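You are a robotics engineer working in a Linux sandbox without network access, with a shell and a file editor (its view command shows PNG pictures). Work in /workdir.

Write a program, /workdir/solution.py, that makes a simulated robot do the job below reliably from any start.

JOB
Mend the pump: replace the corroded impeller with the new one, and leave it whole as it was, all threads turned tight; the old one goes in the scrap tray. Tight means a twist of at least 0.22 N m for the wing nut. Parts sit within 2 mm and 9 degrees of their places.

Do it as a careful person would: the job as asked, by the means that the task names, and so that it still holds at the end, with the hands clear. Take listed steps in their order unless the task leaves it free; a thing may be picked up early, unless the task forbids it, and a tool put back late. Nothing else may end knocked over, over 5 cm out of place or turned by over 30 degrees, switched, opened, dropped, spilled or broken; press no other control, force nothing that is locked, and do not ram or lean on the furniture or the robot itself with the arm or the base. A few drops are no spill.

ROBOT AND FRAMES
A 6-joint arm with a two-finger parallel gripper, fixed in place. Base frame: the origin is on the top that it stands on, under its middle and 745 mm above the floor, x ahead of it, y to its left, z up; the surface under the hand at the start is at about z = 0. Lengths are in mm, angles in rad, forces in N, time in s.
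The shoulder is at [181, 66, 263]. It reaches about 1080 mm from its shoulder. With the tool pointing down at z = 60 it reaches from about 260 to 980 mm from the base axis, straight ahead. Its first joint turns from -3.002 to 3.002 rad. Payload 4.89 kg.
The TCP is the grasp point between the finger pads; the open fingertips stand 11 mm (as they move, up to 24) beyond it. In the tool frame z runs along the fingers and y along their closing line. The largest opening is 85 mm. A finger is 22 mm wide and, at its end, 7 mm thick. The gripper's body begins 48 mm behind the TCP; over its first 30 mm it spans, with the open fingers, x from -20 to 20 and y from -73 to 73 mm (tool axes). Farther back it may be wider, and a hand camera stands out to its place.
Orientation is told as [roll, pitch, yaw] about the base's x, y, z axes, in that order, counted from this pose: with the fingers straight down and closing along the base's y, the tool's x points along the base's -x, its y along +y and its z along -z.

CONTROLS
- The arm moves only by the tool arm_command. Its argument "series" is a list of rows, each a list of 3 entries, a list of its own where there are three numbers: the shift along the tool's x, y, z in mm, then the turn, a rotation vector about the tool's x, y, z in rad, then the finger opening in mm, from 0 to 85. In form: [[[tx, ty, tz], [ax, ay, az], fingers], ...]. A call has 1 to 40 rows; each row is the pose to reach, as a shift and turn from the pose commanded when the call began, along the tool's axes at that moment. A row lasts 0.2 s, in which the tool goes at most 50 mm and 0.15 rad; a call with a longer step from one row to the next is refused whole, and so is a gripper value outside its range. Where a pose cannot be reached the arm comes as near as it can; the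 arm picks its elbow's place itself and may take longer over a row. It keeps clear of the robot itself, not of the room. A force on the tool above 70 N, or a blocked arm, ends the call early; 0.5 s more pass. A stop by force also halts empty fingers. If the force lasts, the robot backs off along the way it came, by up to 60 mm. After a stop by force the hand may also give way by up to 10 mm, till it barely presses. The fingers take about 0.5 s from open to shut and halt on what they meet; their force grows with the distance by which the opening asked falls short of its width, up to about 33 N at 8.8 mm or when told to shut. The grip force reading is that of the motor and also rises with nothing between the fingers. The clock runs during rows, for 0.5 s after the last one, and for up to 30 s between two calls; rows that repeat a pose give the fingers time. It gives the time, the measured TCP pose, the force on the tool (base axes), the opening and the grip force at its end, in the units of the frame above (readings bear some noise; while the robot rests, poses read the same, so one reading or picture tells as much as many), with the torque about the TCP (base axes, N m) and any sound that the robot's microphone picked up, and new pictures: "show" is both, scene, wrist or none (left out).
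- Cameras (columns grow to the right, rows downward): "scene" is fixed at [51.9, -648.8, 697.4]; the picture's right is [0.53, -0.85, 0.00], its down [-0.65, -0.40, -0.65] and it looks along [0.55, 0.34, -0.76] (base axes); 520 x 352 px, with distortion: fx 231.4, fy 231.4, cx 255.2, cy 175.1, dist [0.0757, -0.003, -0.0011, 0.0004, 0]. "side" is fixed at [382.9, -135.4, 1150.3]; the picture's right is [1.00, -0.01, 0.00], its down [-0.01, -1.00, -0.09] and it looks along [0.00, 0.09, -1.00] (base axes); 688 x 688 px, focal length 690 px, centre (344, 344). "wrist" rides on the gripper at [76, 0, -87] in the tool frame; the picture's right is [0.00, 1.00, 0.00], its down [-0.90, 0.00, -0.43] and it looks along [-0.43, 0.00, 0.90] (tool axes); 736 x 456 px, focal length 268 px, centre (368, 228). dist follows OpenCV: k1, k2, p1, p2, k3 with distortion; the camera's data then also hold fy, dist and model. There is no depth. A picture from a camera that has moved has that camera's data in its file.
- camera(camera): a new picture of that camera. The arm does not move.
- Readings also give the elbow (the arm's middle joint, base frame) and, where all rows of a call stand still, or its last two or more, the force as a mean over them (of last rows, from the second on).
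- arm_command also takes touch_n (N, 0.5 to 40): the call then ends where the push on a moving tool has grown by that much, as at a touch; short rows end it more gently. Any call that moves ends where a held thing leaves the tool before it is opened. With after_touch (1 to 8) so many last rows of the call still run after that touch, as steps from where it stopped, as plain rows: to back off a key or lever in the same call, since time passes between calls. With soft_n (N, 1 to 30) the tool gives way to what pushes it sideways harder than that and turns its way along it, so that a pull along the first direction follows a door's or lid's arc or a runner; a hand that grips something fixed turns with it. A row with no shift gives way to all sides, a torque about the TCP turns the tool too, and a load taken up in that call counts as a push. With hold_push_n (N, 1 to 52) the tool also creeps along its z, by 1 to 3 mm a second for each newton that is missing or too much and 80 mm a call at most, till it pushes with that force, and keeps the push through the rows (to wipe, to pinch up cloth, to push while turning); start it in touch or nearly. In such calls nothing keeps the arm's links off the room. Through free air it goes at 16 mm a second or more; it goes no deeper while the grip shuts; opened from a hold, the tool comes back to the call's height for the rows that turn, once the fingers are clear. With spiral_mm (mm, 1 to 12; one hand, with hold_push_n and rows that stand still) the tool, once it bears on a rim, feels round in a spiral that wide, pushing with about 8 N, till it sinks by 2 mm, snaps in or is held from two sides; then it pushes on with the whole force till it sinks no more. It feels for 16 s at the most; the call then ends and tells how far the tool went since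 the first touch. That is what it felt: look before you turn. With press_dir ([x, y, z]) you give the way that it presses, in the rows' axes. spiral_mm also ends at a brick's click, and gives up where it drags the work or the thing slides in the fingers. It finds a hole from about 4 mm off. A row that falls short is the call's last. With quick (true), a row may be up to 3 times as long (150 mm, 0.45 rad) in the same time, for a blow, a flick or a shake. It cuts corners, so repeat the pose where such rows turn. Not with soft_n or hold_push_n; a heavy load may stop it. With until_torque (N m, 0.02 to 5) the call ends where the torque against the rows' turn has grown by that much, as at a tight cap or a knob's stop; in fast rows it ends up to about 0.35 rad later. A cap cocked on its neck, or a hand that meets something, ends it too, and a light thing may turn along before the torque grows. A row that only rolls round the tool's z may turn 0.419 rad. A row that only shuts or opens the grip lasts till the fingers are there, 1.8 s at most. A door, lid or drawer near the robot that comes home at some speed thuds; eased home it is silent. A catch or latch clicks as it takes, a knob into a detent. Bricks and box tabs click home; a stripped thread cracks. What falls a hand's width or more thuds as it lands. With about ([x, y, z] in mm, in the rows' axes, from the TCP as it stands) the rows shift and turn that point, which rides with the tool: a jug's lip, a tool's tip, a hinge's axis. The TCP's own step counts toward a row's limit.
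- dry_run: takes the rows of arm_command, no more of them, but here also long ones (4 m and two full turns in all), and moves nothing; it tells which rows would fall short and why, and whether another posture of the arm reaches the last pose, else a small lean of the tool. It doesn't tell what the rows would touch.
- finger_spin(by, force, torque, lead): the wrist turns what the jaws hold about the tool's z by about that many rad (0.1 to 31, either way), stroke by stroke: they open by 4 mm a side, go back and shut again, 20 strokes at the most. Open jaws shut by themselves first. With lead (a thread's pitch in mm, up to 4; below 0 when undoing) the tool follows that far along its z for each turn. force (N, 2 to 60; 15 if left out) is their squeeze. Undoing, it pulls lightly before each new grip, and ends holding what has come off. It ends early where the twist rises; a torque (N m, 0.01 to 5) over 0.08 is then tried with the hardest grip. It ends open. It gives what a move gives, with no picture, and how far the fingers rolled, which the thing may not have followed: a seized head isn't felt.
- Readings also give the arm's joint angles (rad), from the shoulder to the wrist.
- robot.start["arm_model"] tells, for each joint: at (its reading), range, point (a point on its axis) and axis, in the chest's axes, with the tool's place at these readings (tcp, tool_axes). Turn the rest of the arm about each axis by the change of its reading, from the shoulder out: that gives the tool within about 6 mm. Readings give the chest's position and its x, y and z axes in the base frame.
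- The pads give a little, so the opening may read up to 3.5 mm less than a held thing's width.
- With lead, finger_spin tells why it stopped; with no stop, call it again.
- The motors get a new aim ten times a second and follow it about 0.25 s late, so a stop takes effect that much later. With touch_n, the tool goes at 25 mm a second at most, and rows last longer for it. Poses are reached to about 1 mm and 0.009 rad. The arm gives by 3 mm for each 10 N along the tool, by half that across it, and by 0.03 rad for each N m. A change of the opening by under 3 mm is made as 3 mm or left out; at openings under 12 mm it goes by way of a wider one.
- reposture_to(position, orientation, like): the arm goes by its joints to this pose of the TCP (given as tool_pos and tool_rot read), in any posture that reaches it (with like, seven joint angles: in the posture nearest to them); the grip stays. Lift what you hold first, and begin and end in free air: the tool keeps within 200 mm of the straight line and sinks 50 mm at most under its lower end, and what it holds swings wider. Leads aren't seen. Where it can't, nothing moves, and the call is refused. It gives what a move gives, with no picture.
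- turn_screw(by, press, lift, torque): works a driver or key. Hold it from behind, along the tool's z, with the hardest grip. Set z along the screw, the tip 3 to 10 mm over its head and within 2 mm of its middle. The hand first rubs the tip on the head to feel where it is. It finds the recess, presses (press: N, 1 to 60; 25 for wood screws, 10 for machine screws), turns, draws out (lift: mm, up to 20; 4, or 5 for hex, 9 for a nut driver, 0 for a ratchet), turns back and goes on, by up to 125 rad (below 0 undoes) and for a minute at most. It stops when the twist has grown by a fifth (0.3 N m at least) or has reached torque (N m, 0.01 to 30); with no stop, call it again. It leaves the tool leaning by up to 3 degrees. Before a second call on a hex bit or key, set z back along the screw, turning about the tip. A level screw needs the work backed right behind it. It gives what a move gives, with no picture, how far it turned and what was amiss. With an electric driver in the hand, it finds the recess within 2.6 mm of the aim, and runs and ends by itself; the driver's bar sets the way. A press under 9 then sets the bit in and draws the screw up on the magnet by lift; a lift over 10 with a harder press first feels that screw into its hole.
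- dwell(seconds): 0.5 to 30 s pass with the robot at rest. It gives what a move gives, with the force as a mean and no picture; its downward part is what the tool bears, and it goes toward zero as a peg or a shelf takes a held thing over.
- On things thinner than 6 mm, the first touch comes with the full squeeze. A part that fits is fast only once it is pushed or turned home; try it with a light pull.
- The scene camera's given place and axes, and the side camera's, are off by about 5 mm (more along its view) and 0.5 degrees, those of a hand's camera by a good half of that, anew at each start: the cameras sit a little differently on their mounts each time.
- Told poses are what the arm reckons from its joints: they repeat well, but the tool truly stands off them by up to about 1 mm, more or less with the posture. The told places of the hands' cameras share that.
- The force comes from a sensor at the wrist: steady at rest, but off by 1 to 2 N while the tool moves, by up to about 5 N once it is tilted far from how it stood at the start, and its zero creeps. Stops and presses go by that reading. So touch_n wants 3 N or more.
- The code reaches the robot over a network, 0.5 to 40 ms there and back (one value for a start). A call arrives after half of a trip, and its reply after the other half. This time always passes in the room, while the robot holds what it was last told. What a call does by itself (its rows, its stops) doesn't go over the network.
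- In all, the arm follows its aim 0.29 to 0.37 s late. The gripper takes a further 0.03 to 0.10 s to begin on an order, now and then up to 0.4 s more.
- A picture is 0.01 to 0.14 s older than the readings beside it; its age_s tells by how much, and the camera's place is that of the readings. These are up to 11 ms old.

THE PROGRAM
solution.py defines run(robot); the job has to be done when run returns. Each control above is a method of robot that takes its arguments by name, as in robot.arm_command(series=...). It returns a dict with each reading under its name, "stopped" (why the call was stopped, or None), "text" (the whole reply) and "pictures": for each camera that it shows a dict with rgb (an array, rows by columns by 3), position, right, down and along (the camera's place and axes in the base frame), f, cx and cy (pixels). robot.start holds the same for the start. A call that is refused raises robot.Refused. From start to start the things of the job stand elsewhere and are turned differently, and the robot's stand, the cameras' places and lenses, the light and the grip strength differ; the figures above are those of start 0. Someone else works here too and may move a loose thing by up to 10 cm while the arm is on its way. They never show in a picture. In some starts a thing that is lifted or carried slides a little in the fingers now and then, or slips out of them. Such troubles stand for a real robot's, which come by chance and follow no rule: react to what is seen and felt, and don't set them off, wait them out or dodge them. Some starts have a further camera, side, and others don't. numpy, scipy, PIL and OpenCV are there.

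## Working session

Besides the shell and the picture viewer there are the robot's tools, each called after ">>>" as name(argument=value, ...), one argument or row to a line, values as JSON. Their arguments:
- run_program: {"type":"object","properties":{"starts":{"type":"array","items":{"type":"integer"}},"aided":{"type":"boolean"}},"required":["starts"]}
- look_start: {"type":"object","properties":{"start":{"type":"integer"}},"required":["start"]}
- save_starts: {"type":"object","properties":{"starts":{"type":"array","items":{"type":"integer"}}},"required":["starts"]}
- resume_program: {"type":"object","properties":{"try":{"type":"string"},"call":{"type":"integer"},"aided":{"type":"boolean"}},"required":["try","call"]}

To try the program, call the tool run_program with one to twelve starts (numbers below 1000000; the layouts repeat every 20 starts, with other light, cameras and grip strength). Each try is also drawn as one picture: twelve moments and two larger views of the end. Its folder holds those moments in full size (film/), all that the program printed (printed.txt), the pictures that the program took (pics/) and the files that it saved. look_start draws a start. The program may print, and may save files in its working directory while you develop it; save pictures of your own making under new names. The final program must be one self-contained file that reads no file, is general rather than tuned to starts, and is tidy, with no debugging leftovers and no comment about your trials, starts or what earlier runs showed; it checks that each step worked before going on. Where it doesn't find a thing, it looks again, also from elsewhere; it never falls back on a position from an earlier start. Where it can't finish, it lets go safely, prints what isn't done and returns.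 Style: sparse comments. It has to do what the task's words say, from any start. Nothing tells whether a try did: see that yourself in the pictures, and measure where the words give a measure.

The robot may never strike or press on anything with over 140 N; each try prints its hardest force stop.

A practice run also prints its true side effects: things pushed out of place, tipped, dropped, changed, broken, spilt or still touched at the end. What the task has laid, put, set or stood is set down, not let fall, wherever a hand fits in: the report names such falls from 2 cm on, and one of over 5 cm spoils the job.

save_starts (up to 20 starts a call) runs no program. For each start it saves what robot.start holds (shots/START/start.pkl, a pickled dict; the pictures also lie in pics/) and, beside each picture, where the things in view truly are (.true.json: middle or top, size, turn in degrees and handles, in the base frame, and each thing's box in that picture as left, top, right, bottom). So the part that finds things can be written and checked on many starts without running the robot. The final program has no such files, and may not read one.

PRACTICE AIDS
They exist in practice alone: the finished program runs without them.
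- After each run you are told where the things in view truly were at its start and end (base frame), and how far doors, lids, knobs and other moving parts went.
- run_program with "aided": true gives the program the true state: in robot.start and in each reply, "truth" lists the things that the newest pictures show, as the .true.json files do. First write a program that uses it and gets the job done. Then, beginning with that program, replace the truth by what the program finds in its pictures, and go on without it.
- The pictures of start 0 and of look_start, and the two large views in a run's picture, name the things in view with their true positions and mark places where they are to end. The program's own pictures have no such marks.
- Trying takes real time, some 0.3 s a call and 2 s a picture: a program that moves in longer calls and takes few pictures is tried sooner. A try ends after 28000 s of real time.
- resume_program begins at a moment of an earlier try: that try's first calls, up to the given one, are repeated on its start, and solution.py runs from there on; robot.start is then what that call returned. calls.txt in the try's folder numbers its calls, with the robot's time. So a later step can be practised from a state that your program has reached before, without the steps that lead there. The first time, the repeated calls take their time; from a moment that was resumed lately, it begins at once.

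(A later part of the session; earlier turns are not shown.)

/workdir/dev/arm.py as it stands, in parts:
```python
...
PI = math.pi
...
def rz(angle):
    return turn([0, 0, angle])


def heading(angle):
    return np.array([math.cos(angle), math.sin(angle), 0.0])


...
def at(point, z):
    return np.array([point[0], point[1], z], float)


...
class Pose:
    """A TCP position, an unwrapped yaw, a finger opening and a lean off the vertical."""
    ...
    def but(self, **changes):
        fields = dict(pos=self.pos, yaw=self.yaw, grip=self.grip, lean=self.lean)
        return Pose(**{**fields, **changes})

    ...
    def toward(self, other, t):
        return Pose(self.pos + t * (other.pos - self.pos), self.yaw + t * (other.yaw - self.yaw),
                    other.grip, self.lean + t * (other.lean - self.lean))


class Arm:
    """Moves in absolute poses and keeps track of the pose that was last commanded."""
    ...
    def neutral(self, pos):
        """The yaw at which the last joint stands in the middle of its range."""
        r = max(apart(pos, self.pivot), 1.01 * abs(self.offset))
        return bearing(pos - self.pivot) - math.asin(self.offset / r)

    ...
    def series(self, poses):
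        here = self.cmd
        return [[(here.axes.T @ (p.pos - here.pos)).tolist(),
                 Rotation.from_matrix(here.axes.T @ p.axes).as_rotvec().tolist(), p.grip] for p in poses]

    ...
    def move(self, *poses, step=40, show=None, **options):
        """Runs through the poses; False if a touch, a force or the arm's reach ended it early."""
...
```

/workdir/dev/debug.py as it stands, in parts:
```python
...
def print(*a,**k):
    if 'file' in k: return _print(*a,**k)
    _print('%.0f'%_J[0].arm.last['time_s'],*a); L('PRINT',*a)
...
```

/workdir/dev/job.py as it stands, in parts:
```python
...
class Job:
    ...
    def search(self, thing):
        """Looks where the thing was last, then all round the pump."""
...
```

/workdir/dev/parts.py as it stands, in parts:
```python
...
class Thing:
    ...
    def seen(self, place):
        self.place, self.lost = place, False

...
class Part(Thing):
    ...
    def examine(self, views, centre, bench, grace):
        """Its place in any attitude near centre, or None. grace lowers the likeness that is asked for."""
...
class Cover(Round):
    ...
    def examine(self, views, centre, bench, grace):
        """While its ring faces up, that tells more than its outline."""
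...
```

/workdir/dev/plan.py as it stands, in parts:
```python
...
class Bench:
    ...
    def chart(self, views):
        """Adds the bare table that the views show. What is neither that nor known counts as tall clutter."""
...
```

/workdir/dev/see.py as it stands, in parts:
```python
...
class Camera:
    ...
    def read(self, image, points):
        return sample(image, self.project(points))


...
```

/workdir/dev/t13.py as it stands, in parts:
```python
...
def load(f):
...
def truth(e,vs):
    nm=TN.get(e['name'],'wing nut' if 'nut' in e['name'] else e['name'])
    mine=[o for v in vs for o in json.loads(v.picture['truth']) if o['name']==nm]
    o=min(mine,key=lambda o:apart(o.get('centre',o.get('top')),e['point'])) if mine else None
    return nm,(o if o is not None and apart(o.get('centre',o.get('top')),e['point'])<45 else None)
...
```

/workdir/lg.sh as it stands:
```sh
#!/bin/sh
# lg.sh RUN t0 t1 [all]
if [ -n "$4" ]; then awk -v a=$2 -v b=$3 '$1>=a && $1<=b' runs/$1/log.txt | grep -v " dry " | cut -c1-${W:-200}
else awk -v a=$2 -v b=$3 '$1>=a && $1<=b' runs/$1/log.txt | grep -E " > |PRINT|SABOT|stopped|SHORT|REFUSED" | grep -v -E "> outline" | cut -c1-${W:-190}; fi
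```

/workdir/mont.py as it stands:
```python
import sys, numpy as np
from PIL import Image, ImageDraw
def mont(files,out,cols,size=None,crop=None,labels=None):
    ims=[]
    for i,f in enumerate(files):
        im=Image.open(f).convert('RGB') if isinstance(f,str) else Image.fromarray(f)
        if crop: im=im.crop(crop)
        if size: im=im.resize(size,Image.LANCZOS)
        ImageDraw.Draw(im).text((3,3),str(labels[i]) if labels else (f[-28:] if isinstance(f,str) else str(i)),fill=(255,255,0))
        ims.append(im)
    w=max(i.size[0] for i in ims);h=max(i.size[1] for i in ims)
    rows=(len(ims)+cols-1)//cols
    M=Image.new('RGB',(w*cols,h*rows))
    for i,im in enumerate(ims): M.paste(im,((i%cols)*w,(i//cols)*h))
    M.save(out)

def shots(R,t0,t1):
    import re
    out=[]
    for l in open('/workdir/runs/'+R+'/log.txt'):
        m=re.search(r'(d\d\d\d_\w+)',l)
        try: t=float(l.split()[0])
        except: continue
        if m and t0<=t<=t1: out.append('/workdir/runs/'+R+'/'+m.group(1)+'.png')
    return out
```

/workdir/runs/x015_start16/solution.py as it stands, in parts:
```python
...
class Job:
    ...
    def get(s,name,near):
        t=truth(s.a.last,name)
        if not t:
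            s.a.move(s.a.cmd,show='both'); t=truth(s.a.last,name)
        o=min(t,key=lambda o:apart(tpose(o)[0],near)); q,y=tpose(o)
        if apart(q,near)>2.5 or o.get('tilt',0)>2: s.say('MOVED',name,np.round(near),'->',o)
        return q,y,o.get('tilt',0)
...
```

View /workdir/runs/030_start3/film.png

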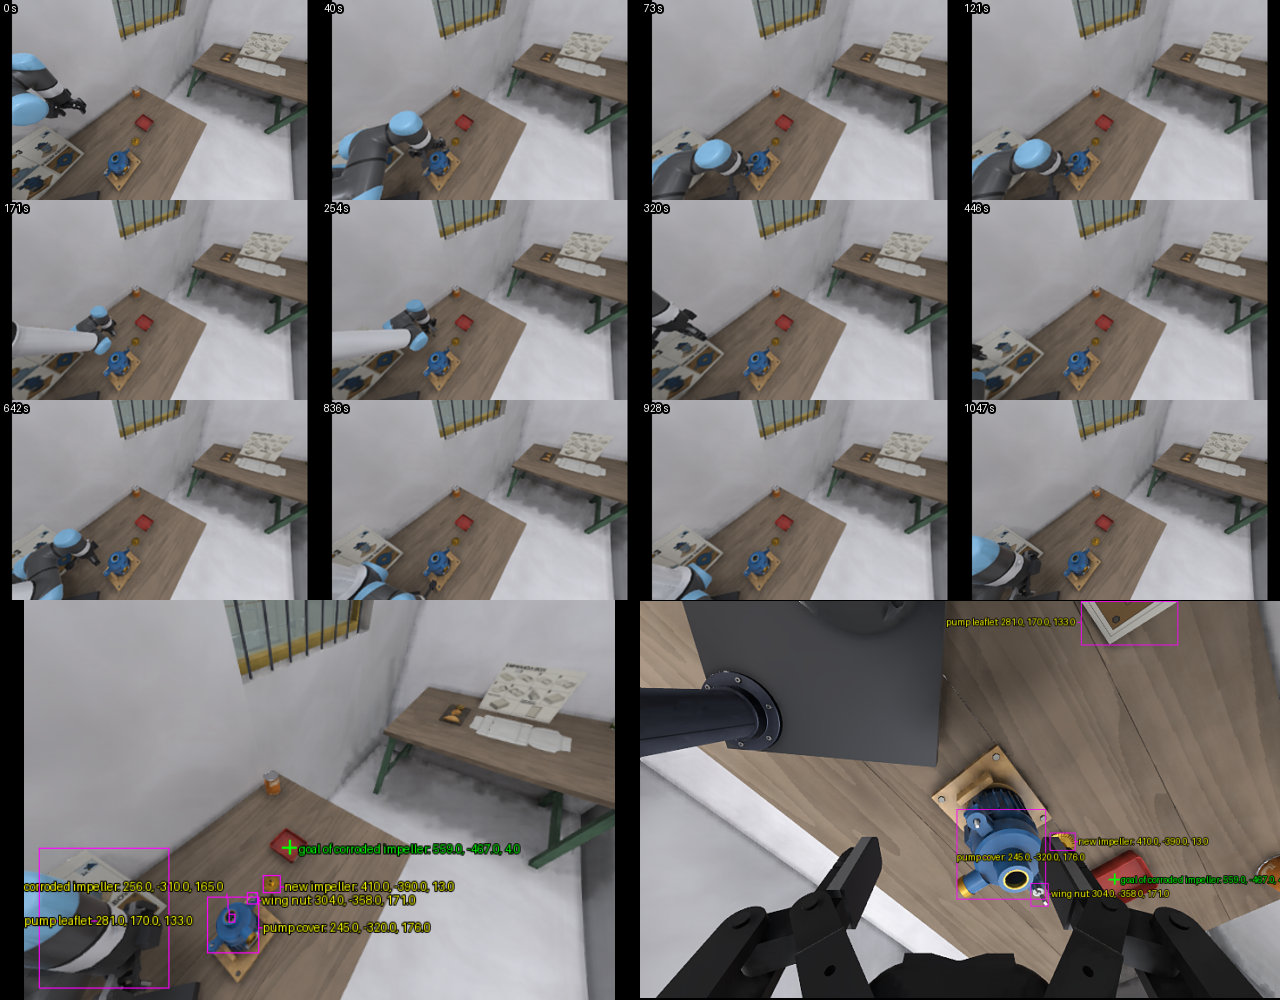

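```bash
cd /workdir; cat dev/off.py; python3 -c "
from mont import *
import numpy as np
from PIL import Image
fs=[]
for s in (9,10,17,3,15,18):
    im=np.array(Image.open('runs/030_start%d/chart.png'%s)); im=np.rot90(im); fs.append(np.ascontiguousarray(im))
mont(fs,'v/a.png',3,(420,420),labels=[9,10,17,3,15,18])
"; grep -h -o '"name": "pump leaflet"[^}]*' shots/9/*.true.json shots/9/pics/*side*.true.json 2>/dev/null | head -2; ls shots/9 shots/9/pics
```

```text
import sys,json,glob,time,os,pickle
sys.path.insert(0,'/workdir')
from PIL import Image
from mont import mont
for part in ('arm','see','parts','plan'):
    if os.path.exists('/workdir/dev/%s.py'%part): exec(open('/workdir/dev/%s.py'%part).read())
np.set_printoptions(precision=2,suppress=True,linewidth=200)
def pic(f):
    d=json.load(open(f.replace('.png','.json')))
    p={k:(np.array(v,float) if isinstance(v,list) else v) for k,v in d.items()}
    p['rgb']=np.array(Image.open(f).convert('RGB')); return p
def handof(p):
    A=Rotation.from_euler('xyz',p['tool_rot']).as_matrix(); y=math.atan2(A[1,0]-A[0,1],A[0,0]+A[1,1])
    return Pose(p['tool_pos'],y,p['width'],Rotation.from_matrix(A@rz(-y)).as_rotvec())
def files(R,*tags): return sorted(f for t in tags for f in glob.glob(R+'/d???_'+t+'.png'))
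def things(p,name): return [o for o in json.loads(p['truth']) if o['name']==name]
def tplace(o):
    y=math.radians(o['yaw']); q=np.array(o.get('centre',o.get('top')),float)
    if o['name']=='pump cover': q=q+rz(y)@[0,15,0]
    if 'centre' in o: q[2]-=o['size'][2]/2
    return Place(q,rz(y))
RUNS=sorted(glob.glob('/workdir/runs/01[567]_*'))
def mkview(f,cal):
    p=pic(f); return View(p,cal['tint'],cal['mount'],handof(p))
def loadcal(R): return pickle.load(open(R+'/cal.pkl','rb'))
def overlay(v,pts,scale=3,half=70,col=(255,0,255),img=None):
    uv=v.project(pts); c=np.round((uv.max(0)+uv.min(0))/2).astype(int)
    M=np.float32([[scale,0,-(c[0]-half)*scale],[0,scale,-(c[1]-half)*scale]])
    src=v.picture['rgb'] if img is None else np.repeat((img.clip(0,1)*255).astype(np.uint8)[...,None],3,2)
    im=cv2.warpAffine(src,M,(2*half*scale,)*2,flags=cv2.INTER_CUBIC)
    for q in uv: cv2.circle(im,tuple(np.round((q-c+half)*scale*16).astype(int)),12,col,-1,cv2.LINE_AA,4)
    return im
shots/9:
pics
start.pkl

shots/9/pics:
000_scene.json
000_scene.png
000_scene.true.json
000_side.json
000_side.png
000_side.true.json
000_wrist.json
000_wrist.png
000_wrist.true.json
```

View /workdir/v/a.png

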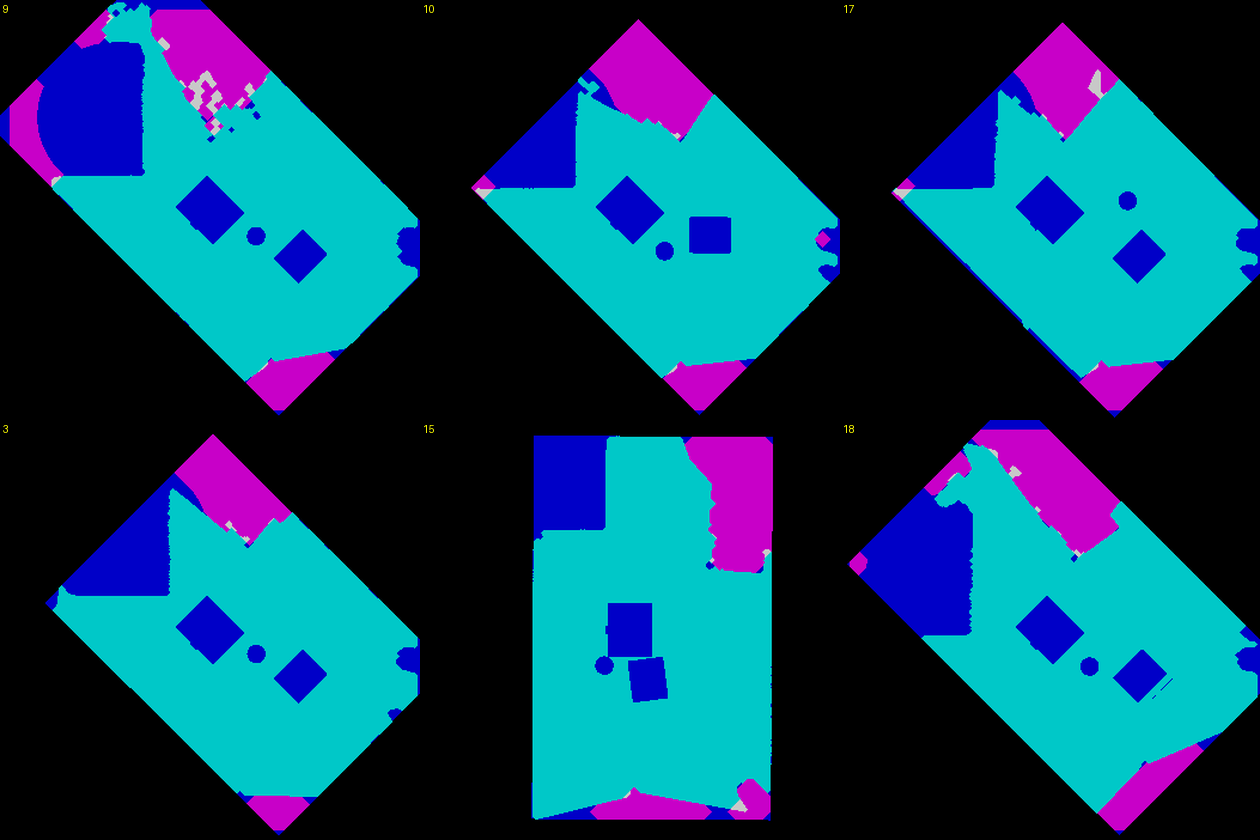

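```bash
cd /workdir; cat > g33.py <<'E'
import sys,glob,re
for R in sorted(glob.glob('runs/%s_*'%sys.argv[1])):
    Ls=open(R+'/log.txt').read().split('\n')
    for i,l in enumerate(Ls):
        if '> grasp' in l and 'PLAIN' not in l:
            o=[R[-7:],l.split()[0],' '.join(l.split()[7:])]
            for j in range(i-1,i-40,-1):
                m=re.search(r'> refit .*? nut (.*) TRUE (.*) \S+s$',Ls[j])
                if m: o.append('| '+m.group(1)+' T '+m.group(2)); break
            w=None
            for k in Ls[i+1:i+30]:
                if 'close_on' in k and ' w ' in k: w=re.search(r'(\[.*?\]) \[.*?\] w (\S+)',k).groups()
                if '> hold' in k: o.append('| %s w%s hand %s'%(*w,re.search(r'\[.*\]',k).group(0)))
                if 'Trying' in k: o.append('!!'+(str(w) if 'seen' in k else k.split()[0]+' '+k[-11:])); break
                if 'release' in k: o.append('ok'); break
            print(re.sub(r' +',' ',' '.join(o)))
E
python3 g33.py 030 | cut -c1-260
```

```text
start10 309.9 FIRM w 33 yaw -0.56 lean [0. 0. 0.] | [338.1, -320.6, 166.2] y57.8 t0 T [339.0, -322.0, 177.0] y-117.0 t0 | [338.2, -321.3, 199.9] w34.0 hand [ 0.5 0. 33.7] ok
start10 480.1 FIRM low w 15 yaw -3.92 lean [0.21 0.21 0. ] | [357.7, -367.5, 0.0] y135.2 t0 T [358.0, -368.0, 11.0] y136.0 t0 | [361.4, -371.3, 27.4] w14.8 hand [ 3. 0. 27.7] ok
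start10 588.6 FIRM low w 33 yaw -1.24 lean [0.66 0.23 0. ] | [392.1, -357.4, 7.6] y179.9 t90 T [397.0, -368.0, 7.0] y-161.0 t90 | [399.1, -378.4, 26.5] w33.2 hand [ 4.8 -0. 28.7] ok
start10 695.9 FIRM low w 15 yaw -0.81 lean [0.22 0.21 0. ] | [433.4, -249.6, 0.0] y167.9 t0 T [434.0, -250.0, 11.0] y-12.0 t0 | [437.4, -253.8, 27.2] w14.0 hand [-2.5 0. 27.7] ok
start10 857.2 FIRM low w 33 yaw 0.51 lean [0. 0. 0.] | [453.6, -371.8, 7.5] y102.8 t87 T [445.0, -378.0, 7.0] y121.0 t90 | [441.5, -378.5, 23.9] w33.2 hand [-13.8 0. 16.4] ok
start10 981.5 FIRM low w 15 yaw -3.99 lean [0.23 0.2 0. ] | [362.8, -385.6, 0.0] y97.0 t0 T [364.0, -387.0, 11.0] y-83.0 t0 | [366.9, -389.6, 27.1] w14.0 hand [ 2.5 -0. 27.6] !!994.9 slipped out
start10 1043.2 FIRM w 15 yaw -1.03 lean [0. 0. 0.] | [415.2, -453.2, 23.2] y152.4 t116 T [414.0, -440.0, 14.0] y-116.0 t90 | [411.3, -448.9, 40.7] w13.6 hand [-5.7 0. 17.4]
start10 1131.5 FIRM low w 33 yaw -3.80 lean [0. 0. 0.] | [421.7, -539.6, 7.5] y69.8 t90 T [432.0, -547.0, 7.0] y-128.0 t90 | [432.8, -548.9, 24.0] w33.6 hand [-14.5 0. 16.5]
start12 400.8 FIRM low w 33 yaw 1.72 lean [0.26 0.04 0. ] | [432.9, -370.7, 10.9] y7.0 t113 T [434.0, -379.0, 6.0] y7.0 t115 | [434.8, -388.0, 26.2] w34.0 hand [-12.8 -0. 19.3] ok
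start12 525.5 FIRM low w 33 yaw -1.20 lean [0.97 0.38 0. ] | [345.5, -214.8, 7.4] y3.7 t88 T [349.0, -225.0, 7.0] y23.0 t90 !!('[355.0, -239.4, 28.6]', '10.4')
start12 588.9 FIRM low w 33 yaw -0.97 lean [0.72 0.49 0. ] | [352.5, -207.5, 7.4] y17.3 t87 T [358.0, -216.0, 7.0] y35.0 t90 | [366.8, -228.1, 25.0] w33.2 hand [ 2.7 -0. 30.5] !!607.5 slipped out
start12 736.5 FIRM low w 33 yaw 1.38 lean [ 0.26 -0.05 0. ] | [418.4, -256.9, 10.7] y167.1 t111 T [416.0, -266.0, 6.0] y-13.0 t115 | [414.6, -273.7, 26.5] w34.0 hand [-12.6 -0. 19.7] !!753.1 slipped out
start12 810.3 FIRM low w 33 yaw -0.99 lean [0. 0. 0.] | [377.3, -379.1, 7.4] y51.6 t89 T [371.0, -369.0, 7.0] y-145.0 t90 | [369.6, -366.9, 23.8] w33.6 hand [-14.4 -0. 16.3] ok
start12 992.2 FIRM low w 33 yaw 1.32 lean [ 0.25 -0.06 0. ] | [407.2, -280.7, 10.7] y168.3 t111 T [404.0, -290.0, 6.0] y165.0 t115 | [402.9, -297.6, 26.5] w34.0 hand [-12.9 0. 19.7] ok
start16 380.1 FIRM low w 33 yaw -1.61 lean [ 0.87 -0.03 0. ] | [206.5, -579.9, 7.4] y159.9 t91 T [206.0, -590.0, 7.0] y-2.0 t90 | [205.5, -604.6, 24.1] w33.3 hand [ 3.3 -0. 29.6] ok
start16 486.6 FIRM low w 15 yaw -1.37 lean [0.29 0.06 0. ] | [302.8, -564.8, -0.0] y118.7 t0 T [303.0, -565.0, 11.0] y-61.0 t0 | [303.8, -570.1, 26.9] w14.3 hand [-2.8 -0. 27.3] ok
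start16 588.5 FIRM low w 33 yaw -4.19 lean [0.08 0.04 0. ] | [201.6, -599.3, 7.4] y12.8 t88 T [208.0, -609.0, 7.0] y30.0 t90 !!('[208.7, -612.4, 31.6]', '22.4')
start16 653.1 FIRM low w 33 yaw -4.07 lean [0.14 0.1 0. ] | [203.3, -596.6, 7.4] y18.8 t89 T [210.0, -605.0, 7.0] y36.0 t90 !!('[213.8, -609.8, 32.8]', '20.7')
start16 725.1 FIRM low w 33 yaw -3.89 lean [0.29 0.32 0. ] | [204.4, -590.8, 7.5] y29.8 t89 T [213.0, -598.0, 7.0] y47.0 t90 | [218.8, -604.6, 26.3] w33.6 hand [-10.1 0. 25.5] ok
start16 911.3 FIRM low w 33 yaw -2.36 lean [ 0.49 -0.49 0. ] | [170.0, -582.2, 7.6] y153.7 t91 T [178.0, -574.0, 7.0] y135.0 t90 | [173.6, -578.9, 25.7] w33.3 hand [-15.3 0. 10.8] ok
start16 944.6 FIRM low w 33 yaw -1.37 lean [0. 0. 0.] | [351.3, -607.1, 7.6] y-149.4 t91 T [350.0, -596.0, 7.0] y-167.0 t90 | [348.1, -593.4, 23.7] w33.6 hand [-14.1 0. 16. ] ok
start17 244.7 FIRM low w 15 yaw -2.96 lean [-0.06 0.29 0. ] | [405.1, -352.7, 0.0] y45.0 t0 T [405.0, -353.0, 11.0] y45.0 t0 | [411.2, -351.0, 26.9] w14.9 hand [ 1.8 -0. 27.6] !!258.3 slipped out
start17 616.9 FIRM low w 15 yaw 1.29 lean [ 0.29 -0.08 0. ] | [353.0, -394.8, 0.0] y74.1 t0 T [354.0, -394.0, 11.0] y74.0 t0 | [351.0, -400.6, 27.4] w14.9 hand [ 2.1 -0. 28. ] ok
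start17 794.2 FIRM low w 33 yaw -3.93 lean [0.19 0.18 0. ] | [370.8, -371.5, 11.0] y45.2 t113 T [379.0, -378.0, 6.0] y-136.0 t115 | [384.1, -384.2, 25.5] w34.1 hand [-13.9 0. 18.8] !!810.7 slipped out
start17 865.0 FIRM low w 33 yaw -2.97 lean [0. 0. 0.] | [380.3, -447.7, 7.4] y117.9 t90 T [392.0, -446.0, 7.0] y-80.0 t90 | [394.2, -445.5, 23.8] w33.6 hand [-14.1 -0. 16.4] ok
start17 978.9 FIRM low w 33 yaw -0.98 lean [0.14 0.1 0. ] | [425.6, -322.7, 7.4] y51.4 t87 T [421.0, -313.0, 7.0] y35.0 t90 !!('[419.5, -313.5, 27.5]', '13.9')
_start2 318.0 FIRM w 15 yaw -0.90 lean [0.07 0.05 0. ] | [463.4, -548.3, 4.7] y106.4 t40 T [468.0, -554.0, 13.0] y99.0 t43 | [467.4, -553.2, 29.9] w14.4 hand [ 4.1 -0. 25.7] ok
_start2 490.3 FIRM low w 33 yaw -1.20 lean [0.89 0.35 0. ] | [468.5, -425.3, 10.8] y19.5 t112 T [472.0, -434.0, 6.0] y20.0 t115 | [478.7, -452.0, 22.3] w33.8 hand [ 7.1 0. 30. ] ok
_start2 876.2 FIRM low w 33 yaw -1.51 lean [0. 0. 0.] | [331.0, -540.6, 11.0] y5.4 t114 T [330.0, -531.0, 6.0] y-176.0 t115 | [330.3, -528.0, 23.0] w33.8 hand [-12.6 0. 12. ]
_start3 232.6 FIRM w 33 yaw -0.66 lean [0. 0. 0.] | [207.4, -261.8, 166.3] y52.0 t0 T [208.0, -262.0, 177.0] y-128.0 t0 | [207.7, -261.4, 199.9] w33.5 hand [ 0. -0. 33.6] ok
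_start5 270.7 FIRM low w 15 yaw -0.99 lean [0.66 0.43 0. ] | [457.3, -458.7, 4.9] y134.8 t42 T [464.0, -460.0, 13.0] y-52.0 t43 !!('[470.3, -473.0, 31.3]', '4.0')
_start5 331.1 FIRM low w 15 yaw -0.70 lean [0.56 0.67 0. ] | [459.2, -456.2, 4.5] y123.5 t37 T [462.0, -461.0, 13.0] y-57.0 t43 | [472.6, -469.6, 24.5] w14.0 hand [-3.1 0. 27.5] ok
_start5 492.7 FIRM w 33 yaw -1.95 lean [ 0.54 -0.21 0. ] | [431.5, -439.1, 18.4] y158.3 t0 T [432.0, -438.0, 29.0] y-21.0 t0 | [428.0, -449.1, 48.7] w34.1 hand [-7.8 -0. 31.1] ok
_start6 235.5 ROUGH low w 22 yaw -3.99 lean [0.13 0.11 0. ] | [360.1, -298.6, 7.5] y148.4 t88 T [368.0, -292.0, 7.0] y-48.0 t90 | [369.0, -294.4, 26.2] w20.7 hand [ 0.5 9.4 19. ] !!247.0 slipped out
_start6 306.4 FIRM low w 33 yaw 0.77 lean [0. 0. 0.] | [365.0, -462.5, 7.5] y151.0 t89 T [356.0, -470.0, 7.0] y134.0 t90 | [354.8, -472.1, 23.8] w33.6 hand [-14.1 -0. 16.3] ok
_start8 252.5 FIRM w 33 yaw -2.14 lean [-0.25 0.16 0. ] | [324.6, -166.6, 0.0] y147.2 t0 T [325.0, -166.0, 11.0] y-34.0 t0 | [327.3, -161.6, 32.8] w33.6 hand [ 4.4 -0. 33. ] ok
_start8 356.1 FIRM w 15 yaw -0.87 lean [0. 0. 0.] | [207.2, -190.4, 165.5] y95.7 t0 T [208.0, -191.0, 177.0] y-83.0 t0 | [207.6, -190.5, 192.4] w16.4 hand [ 0.3 -0. 26.9] ok
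_start8 457.6 FIRM low w 33 yaw -2.22 lean [-0.42 0.31 0. ] | [431.4, -246.8, 11.5] y144.6 t115 T [437.0, -240.0, 6.0] y145.0 t115 !!('[444.6, -228.8, 27.4]', '0.0')
_start8 535.2 FIRM low w 33 yaw 1.59 lean [-0.96 -0.02 0. ] | [427.6, -258.8, 7.4] y18.9 t90 T [428.0, -247.0, 7.0] y-177.0 t90 | [426.8, -233.4, 23.1] w33.2 hand [ 1.9 0. 29.8] !!565.6 slipped out
_start8 905.8 FIRM low w 15 yaw -2.23 lean [-0.24 0.18 0. ] | [344.9, -193.6, 0.0] y86.4 t0 T [346.0, -193.0, 11.0] y-93.0 t0 | [348.3, -189.1, 27.2] w14.0 hand [ 2.5 0. 27.7] ok
_start9 240.6 FIRM low w 33 yaw -2.43 lean [-0.06 0.07 0. ] | [427.9, -257.1, 7.5] y146.8 t88 T [419.0, -264.0, 7.0] y-47.0 t90 | [419.0, -265.6, 24.1] w33.2 hand [13.7 0. 15.5] !!254.5 was blocked
_start9 326.8 FIRM low w 33 yaw -2.01 lean [0. 0. 0.] | [547.0, -172.6, 7.4] y-7.4 t90 T [551.0, -163.0, 7.0] y156.0 t90 | [553.0, -160.1, 23.4] w33.7 hand [-13.9 0. 16. ] !!337.9 slipped out
_start9 391.5 FIRM low w 33 yaw -1.65 lean [0. 0. 0.] | [544.9, -168.1, 7.5] y-20.7 t89 T [545.0, -158.0, 7.0] y177.0 t90 | [545.0, -153.6, 23.2] w33.7 hand [-14.4 0. 15.8] ok
_start9 500.9 FIRM low w 33 yaw -1.08 lean [0.15 0.08 0. ] | [260.0, -155.0, 7.4] y45.9 t89 T [254.0, -145.0, 7.0] y31.0 t90 !!('[254.3, -144.0, 25.6]', '14.8')
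_start9 572.0 FIRM low w 33 yaw -3.67 lean [0. 0. 0.] | [276.7, -161.3, 7.5] y42.2 t90 T [286.0, -167.0, 7.0] y58.0 t90 !!('[288.9, -169.2, 30.6]', '22.4')
_start9 641.0 FIRM low w 33 yaw -3.57 lean [0.11 0.24 0. ] | [277.7, -160.4, 7.5] y49.5 t89 T [287.0, -165.0, 7.0] y67.0 t90 !!('[293.9, -167.3, 26.6]', '13.9')
_start9 761.7 ROUGH low w 22 yaw -2.41 lean [-0.12 0.13 0. ] | [268.6, -170.3, 7.5] y4.3 t92 T [272.0, -180.0, 7.0] y22.0 t90 | [274.4, -177.9, 25.5] w20.7 hand [ 3.8 -9.6 17.5] !!776.2 nd wing nut
_start9 801.2 FIRM low w 33 yaw -2.15 lean [0. 0. 0.] | [514.2, -161.7, 7.6] y128.4 t92 T [520.0, -153.0, 7.0] y146.0 t90 | [521.0, -150.0, 23.4] w33.7 hand [-13.4 -0. 15.8] ok
_start9 899.6 FIRM low w 33 yaw -0.63 lean [-0.15 -0.21 0. ] | [508.1, -146.3, 10.8] y54.7 t112 T [500.0, -141.0, 6.0] y-126.0 t115 | [493.7, -135.0, 25.2] w34.0 hand [-13.8 0. 18.7] ok
```

```bash
cd /workdir; python3 -c "
from mont import *
fs=[]
for R,a,b in (('030_start5',560,600),('030_start6',375,410),('030_start15',230,270),('030_start17',1010,1040)):
    f=[x for x in shots(R,a,b) if 'closely' in x][:2]; print(f); fs+=f
mont(fs,'v/a.png',2,(640,396))
"; ./lg.sh 030_start18 175 420 | cut -c1-170 | grep -v match | head -30
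```

```text
['/workdir/runs/030_start5/d061_look_closely.png', '/workdir/runs/030_start5/d062_look_closely.png']
['/workdir/runs/030_start6/d037_look_closely.png', '/workdir/runs/030_start6/d038_look_closely.png']
['/workdir/runs/030_start15/d020_look_closely.png', '/workdir/runs/030_start15/d021_look_closely.png']
['/workdir/runs/030_start17/d116_look_closely.png', '/workdir/runs/030_start17/d117_look_closely.png']
 175.4 #56 SABOTAGE second wing nut at [ 439. -148.  212.] 2 15
 198.6 #68   > candidates second wing nut [[243.0, -47.0, 9.0], [443.0, 37.0, 9.0], [507.0, -339.0, 19.0]] 1.5s
 220.7 #146   > examine second wing nut None TRUE [241.0, -47.0, 11.0] y-31.0 t0 10.6s
 249.2 #155   > examine second wing nut None TRUE [241.0, -47.0, 11.0] y-31.0 t0 11.8s
 274.2 #161   > examine second wing nut None TRUE [410.0, -252.0, 171.0] y-45.0 t0 13.1s
 302.4 #167   > candidates second wing nut [[243.0, -47.0, 9.0], [507.0, -339.0, 19.0], [443.0, 37.0, 9.0]] 1.9s
 330.7 #287   > examine second wing nut None TRUE [241.0, -47.0, 11.0] y-31.0 t0 10.2s
 354.9 #293   > examine second wing nut None TRUE [410.0, -252.0, 171.0] y-45.0 t0 12.7s
 398.4 #303   > examine second wing nut None TRUE [241.0, -47.0, 11.0] y-31.0 t0 11.8s
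```

View /workdir/v/a.png

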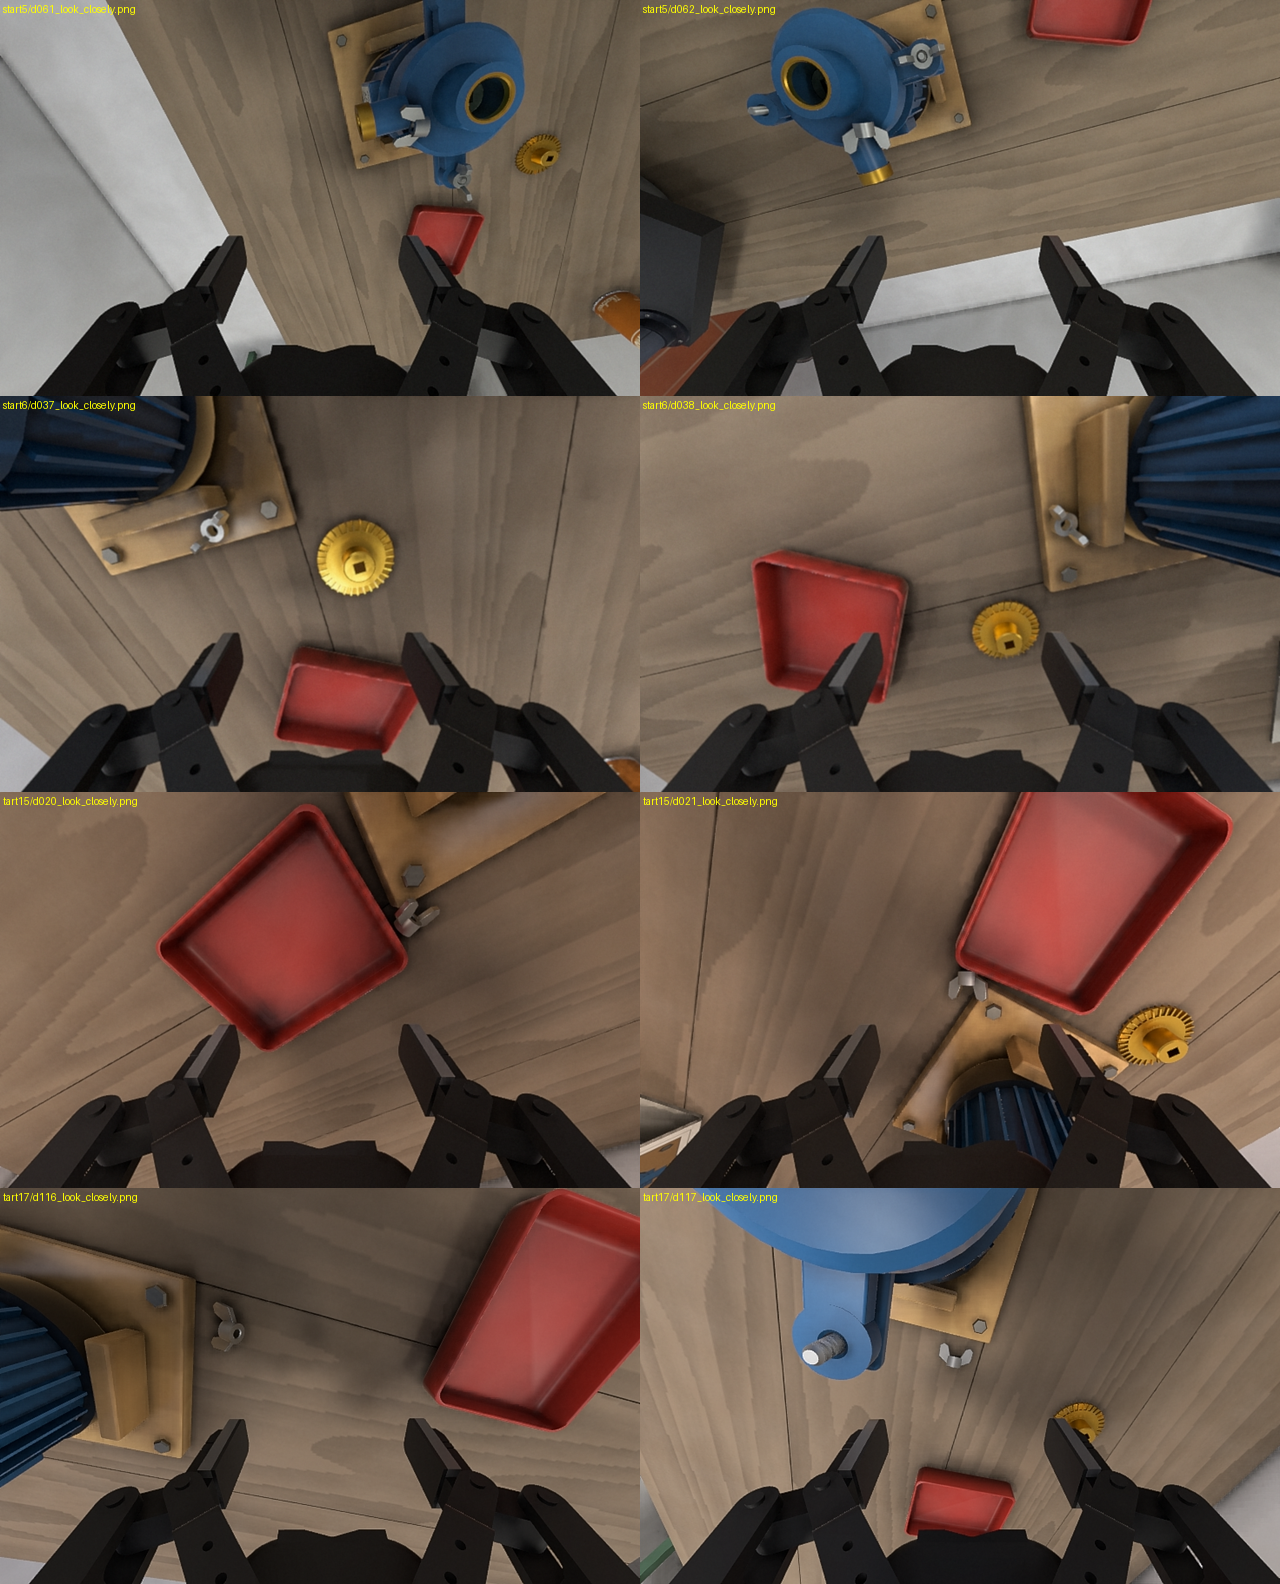

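```bash
cd /workdir/dev; cat t13.py; cat ed.py; for s in 5 6 15 17 18; do ls ../runs/030_start$s/ex*.pkl | tail -1; done
```

```text
# replay examine from ex*.pkl: python3 t13.py name-filter glob...   (SHOW=1 draws)
exec(open('/workdir/dev/off.py').read())
import re,multiprocessing as mp
TN={'cover':'pump cover','scrap tray':'scrap tray inside'}
def mk(name):
    return Nut(name) if 'nut' in name else Cover(name) if name=='cover' else Tray(name) if 'tray' in name else Impeller(name,'green' if 'corr' in name else 'brass')
def load(f):
    R=os.path.dirname(f); e=pickle.load(open(f,'rb')); cal=loadcal(R)
    vs=[mkview(glob.glob(R+'/'+t+'_*.png')[0],cal) for t in e['tags']]
    ths=[]
    for n,p in e['things']:
        x=mk(n); ths.append(x)
        if p is not None: x.seen(Place(*p))
    th=[x for x in ths if x.name==e['name']][0]
    return R,e,vs,th,Bench(Place(cal['c'],rz(cal['yaw'])),ths,None)
def truth(e,vs):
    nm=TN.get(e['name'],'wing nut' if 'nut' in e['name'] else e['name'])
    mine=[o for v in vs for o in json.loads(v.picture['truth']) if o['name']==nm]
    o=min(mine,key=lambda o:apart(o.get('centre',o.get('top')),e['point'])) if mine else None
    return nm,(o if o is not None and apart(o.get('centre',o.get('top')),e['point'])<45 else None)
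LOG=[]
_m=Part.match
def m2(s,vs,*a,**k):
    r=_m(s,vs,*a,**k); LOG.append('m%.2f/t%.0f/k%.2f'%(r[1],math.degrees(r[0].tilt),s.marks(vs,r[0])))
    if os.environ.get('SHOW') and len(a)>2:
        ps=[Patch(s,v,r[0]([0,0,s.middle])) for v in vs]
        mont([cv2.resize(v.picture['rgb'],(560,347)) for v in vs]+[cv2.resize((np.dstack([q.shown,q.draw(r[0]),q.clear*.4])*255).astype(np.uint8),(347,347)) for q in ps],'/workdir/v/a.png',len(vs))
    return r
Part.match=m2
_fp=fit_place
def fit_place(*a):
    r=_fp(*a); LOG.append('s%.2f'%r[1]); return r
def one(f):
    R,e,vs,th,b=load(f); nm,o=truth(e,vs); LOG.clear()
    t0=time.time(); r=th.examine(vs,e['point'],b,0); dt=time.time()-t0
    if r is not None and not b.plausible(th,r): r=None
    s='%s/%s %.0f %s n%d '%(os.path.basename(R),f[-9:-4],e['t'],th.name[:8],len(vs))
    if o:
        q=np.array(o.get('centre',o.get('top')),float); h={'wing nut':11,'pump cover':26,'scrap tray inside':4}.get(nm,12.5)
        err=99 if r is None else np.linalg.norm(r([0,-15 if nm=='pump cover' else 0,h])-q); te=99 if r is None else abs(math.degrees(r.tilt)-(o.get('tilt') or 0))
        s+='%s true %s t%s err %.1f tilt %s'%('ok ' if err<3.5 and te<9 else 'BAD',q,o.get('tilt'),err,None if r is None else round(math.degrees(r.tilt)))
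    else: s+='%s false cand'%('ok ' if r is None else 'BAD')
    return s+' | '+' '.join(LOG)+' %.0fs'%dt
if __name__=='__main__':
    if sys.argv[1].endswith('.pkl'): print(one('/workdir/runs/'+sys.argv[1])); sys.exit()
    keep=[];seen=collections.Counter()
    for g in sys.argv[2:]:
        for f in sorted(glob.glob('/workdir/runs/'+g+'/ex*.pkl')):
            e=pickle.load(open(f,'rb'))
            if sys.argv[1] not in e['name']: continue
            k=(os.path.dirname(f),e['name'],tuple(np.round(e['point'][:2]/40))); seen[k]+=1
            if seen[k]<=int(os.environ.get('N',1)): keep.append(f)
    with mp.Pool(2) as p:
        for s in p.imap(one,keep): print(s,flush=True)
def ed(f,*pairs):
    p='/workdir/dev/'+f; s=open(p).read()
    for old,new in zip(pairs[::2],pairs[1::2]):
        if isinstance(old,tuple):
            i=s.index(old[0]); j=s.index(old[1],i) if old[1] else len(s); s=s[:i]+new+s[j:]
        else:
            assert s.count(old)==1,(f,s.count(old),old[:60]); s=s.replace(old,new)
    open(p,'w').write(s)
../runs/030_start5/ex013.pkl
../runs/030_start6/ex010.pkl
../runs/030_start15/ex009.pkl
../runs/030_start17/ex019.pkl
../runs/030_start18/ex016.pkl
```

```bash
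cd /workdir/dev; cat > g1.py <<'E'
# collects the found places of all nut examinations of a run (with scene state) for grasp tests
exec(open('/workdir/dev/t13.py').read().split("if __name__")[0])
def job(f):
    R,e,vs,th,b=load(f); nm,o=truth(e,vs)
    if o is None: return None
    r=th.examine(vs,e['point'],b,0)
    if r is None: return None
    return dict(f=f,start=int(R.split('start')[-1]),name=th.name,place=(r.pos,r.axes),things=e['things'],pump=(b.pump.pos,b.pump.axes),true=o)
if __name__=='__main__':
    keep=[];seen=collections.Counter()
    for f in sorted(glob.glob('/workdir/runs/030_*/ex*.pkl')):
        e=pickle.load(open(f,'rb')); k=(os.path.dirname(f),e['name'],tuple(np.round(e['point'][:2]/25))); seen[k]+=1
        if seen[k]==1 and 'nut' in e['name']: keep.append(f)
    with mp.Pool(2) as p: out=[r for r in p.imap(job,keep) if r]
    pickle.dump(out,open('cases030.pkl','wb')); print(len(keep),len(out))
E
time OMP_NUM_THREADS=1 python3 g1.py; SHOW=1 python3 t13.py 030_start18/ex001.pkl
```

```text
93 71
030_start18/ex001 221 second w n3 BAD true [241. -47.  11.] t0 err 99.0 tilt None | m0.60/t1/k0.00 m0.60/t3/k0.00 m0.60/t0/k0.00 8s
real	6m0.298s
user	11m43.486s
sys	0m3.863s
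```

View /workdir/v/a.png

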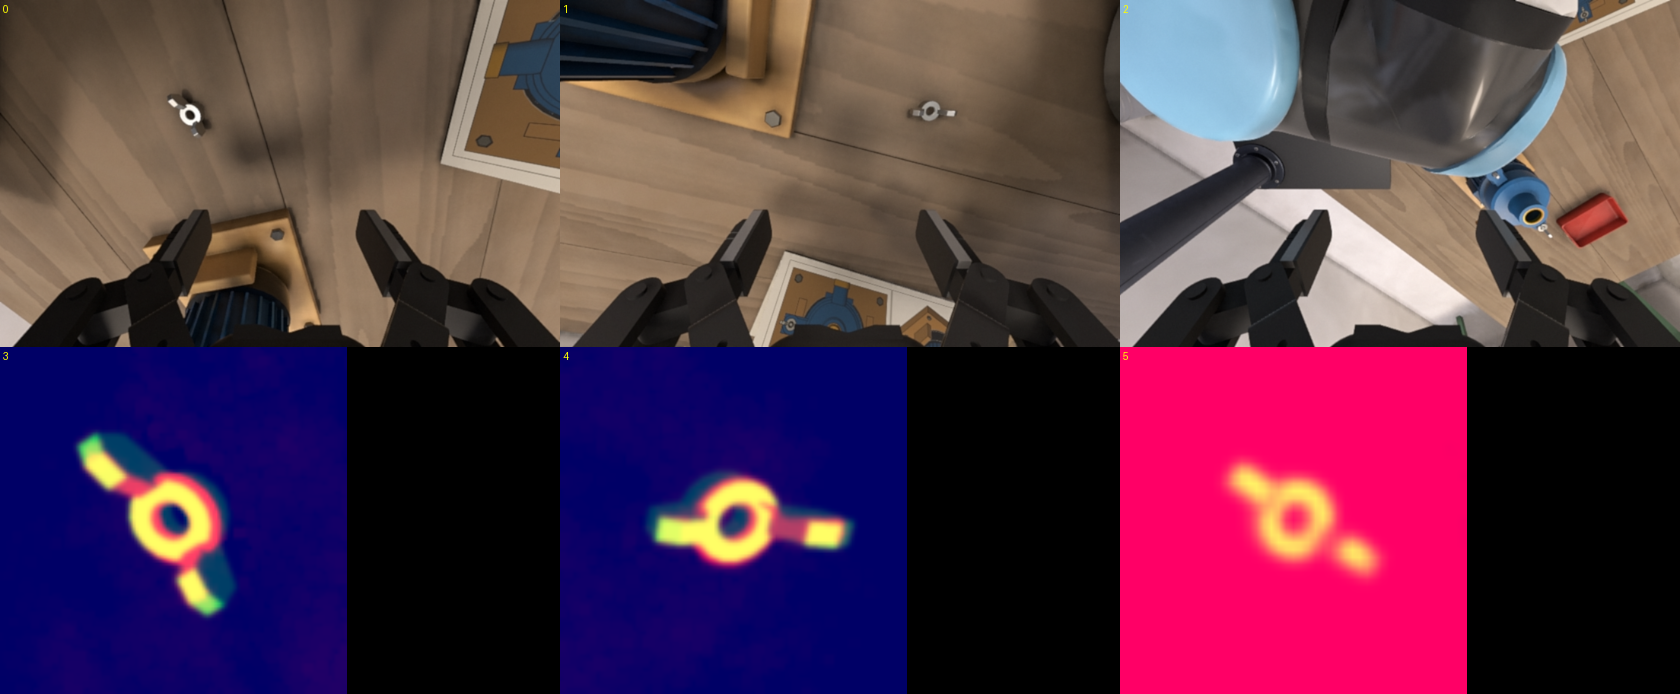

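```bash
cd /workdir/dev; cp -r ../dev ../dev_bak3
python3 - <<'E'
exec(open('off.py').read())
class R: pass
R.start=pickle.load(open('/workdir/shots/0/start.pkl','rb'))
m=R.start['arm_model']; j=(np.array(m['point']+[m['tcp']])-m['point'][0])@rz(m['at'][0]); print(j); print(m['range'])
E
grep -h "dry" ../runs/030_start18/log.txt | sed 's/.*dry [^ ]* //' | sed 's/[0-9]\+/N/g' | sort | uniq -c | sort -rn | head -12
```

```text
[[  0.     0.     0.  ]
 [  0.02 137.95   0.  ]
 [  0.02 137.95   0.  ]
 [-32.92   7.03 423.8 ]
 [351.57   6.95 347.5 ]
 [351.59 133.99 347.5 ]
 [451.46 134.01 247.4 ]
 [451.38 134.06 105.4 ]]
[[-2.96706, 2.96706], [-1.65806, 1.95477], [0.0, 0.0], [0.03491, 2.86234], [-1.15192, 4.76475], [-2.96706, 2.96706], [-3.05433, 3.05433]]
     73 row N, N, N (row N: the arm would meet the robot's body; short by N.N mm and N.N ra
     23 row N, N, N (row N: the arm would meet the robot's body; short by N.N mm and N.N rad
     21 row N, N, N (row N: the arm would meet the robot's body; short by N.N mm and N.N rad; 
     17 row N, N, N (row N: the arm would meet the robot's body; short by N.N mm and N.N rad;
     15 row N, N (row N: the arm would meet the robot's body; short by N.N mm and N.N rad; a
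     12 row N, N, N, N, N (row N: the arm would meet the robot's body; short by N.N mm and 
     11 row N, N, N, N (row N: the arm would meet the robot's body; short by N.N mm and N.N
     10 row N (row N: the arm would meet the robot's body; short by N.N mm and N.N rad; another
      9 row N, N, N, N, N (row N: the arm would meet the robot's body; short by N.N mm and N.N 
      9 row N, N, N, N, N (row N: the arm would meet the robot's body; short by N.N mm and N.N
      8 row N, N, N, N, N, N, N, N (row N: the arm would meet the robot's body; short by N.N mm a
      8 row N, N, N, N (row N: the arm would meet the robot's body; short by N.N mm and N.N rad
```

```bash
cd /workdir/dev; cat > e9.py <<'E'

def run(robot):
    import pickle
    arm=Arm(robot); rng=np.random.default_rng(int(abs(robot.start['tool_pos'][0])*10)); out=[]
    arm.move(Pose([480,-200,330],arm.neutral(np.array([480,-200,330.])),20))
    for i in range(700):
        r=rng.uniform(130,420); a=rng.uniform(-1.6,0.3); pos=at(arm.pivot+r*heading(a),rng.choice([25,25,25,80,80,200,300]))
        yaw=arm.neutral(pos)+rng.uniform(-2.9,2.9); lean=-rng.choice([0,0,0,1,1,1,1])*rng.uniform(-1.1,.9)*heading(yaw+PI/2)
        p=Pose(pos,yaw,20 if pos[2]<50 else 85,lean)
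        far=p.but(pos=at(arm.pivot+max(r,450)*heading(a),pos[2]+100))
        s=arm.series([arm.cmd.toward(far,.5),far,p])
        try: rep=robot.dry_run(series=s); t=rep.get('would fall short','')
        except robot.Refused as e: t='REF'
        out.append((p.pos,p.yaw,p.grip,p.lean,t))
    pickle.dump(out,open('dry.pkl','wb'))
E
cat arm.py e9.py > ../solution.py
```

```text
(no output)
```

>>> run_program(
  starts=[0,16],
  aided=true,
)

```text
start 0: the program ran to its end; ended at 3 s after 701 calls; force stops 0; side effects: none; picture: runs/031_start0/film.png
truly, at the start (base frame, mm): new impeller middle [560.0, -93.0, 13.0], turned 31.0 degrees; pump cover middle [387.0, -179.0, 176.0], turned -45.0 degrees; wing nut middle [349.0, -120.0, 171.0], turned -45.0 degrees; wing nut middle [445.0, -216.0, 171.0], turned -45.0 degrees; corroded impeller middle [397.0, -168.0, 165.0], turned -45.0 degrees; scrap tray inside top [643.0, -202.0, 4.0], turned 142.0 degrees
truly, at the end (base frame, mm): new impeller middle [560.0, -93.0, 13.0], turned 31.0 degrees; pump cover middle [387.0, -179.0, 176.0], turned -45.0 degrees; wing nut middle [349.0, -120.0, 171.0], turned -45.0 degrees; wing nut middle [445.0, -216.0, 171.0], turned -45.0 degrees; corroded impeller middle [397.0, -168.0, 165.0], turned -45.0 degrees; scrap tray inside top [643.0, -202.0, 4.0], turned 142.0 degrees; scrap tray middle [643.0, -202.0, 14.0], turned 142.0 degrees

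start 16: the program ran to its end; ended at 22 s after 701 calls; force stops 0; side effects: none; picture: runs/031_start16/film.png
truly, at the start (base frame, mm): new impeller middle [166.0, -649.0, 13.0], turned -151.0 degrees; pump cover middle [147.0, -450.0, 176.0], turned -90.0 degrees; wing nut middle [162.0, -382.0, 171.0], turned -90.0 degrees; wing nut middle [162.0, -518.0, 171.0], turned -90.0 degrees; corroded impeller middle [162.0, -450.0, 165.0], turned -90.0 degrees; scrap tray inside top [265.0, -775.0, 4.0], turned -90.0 degrees
truly, at the end (base frame, mm): new impeller middle [166.0, -649.0, 13.0], turned -151.0 degrees; pump cover middle [147.0, -450.0, 176.0], turned -90.0 degrees; wing nut middle [162.0, -382.0, 171.0], turned -90.0 degrees; wing nut middle [162.0, -518.0, 171.0], turned -90.0 degrees; corroded impeller middle [162.0, -450.0, 165.0], turned -90.0 degrees; scrap tray inside top [265.0, -775.0, 4.0], turned -90.0 degrees
```

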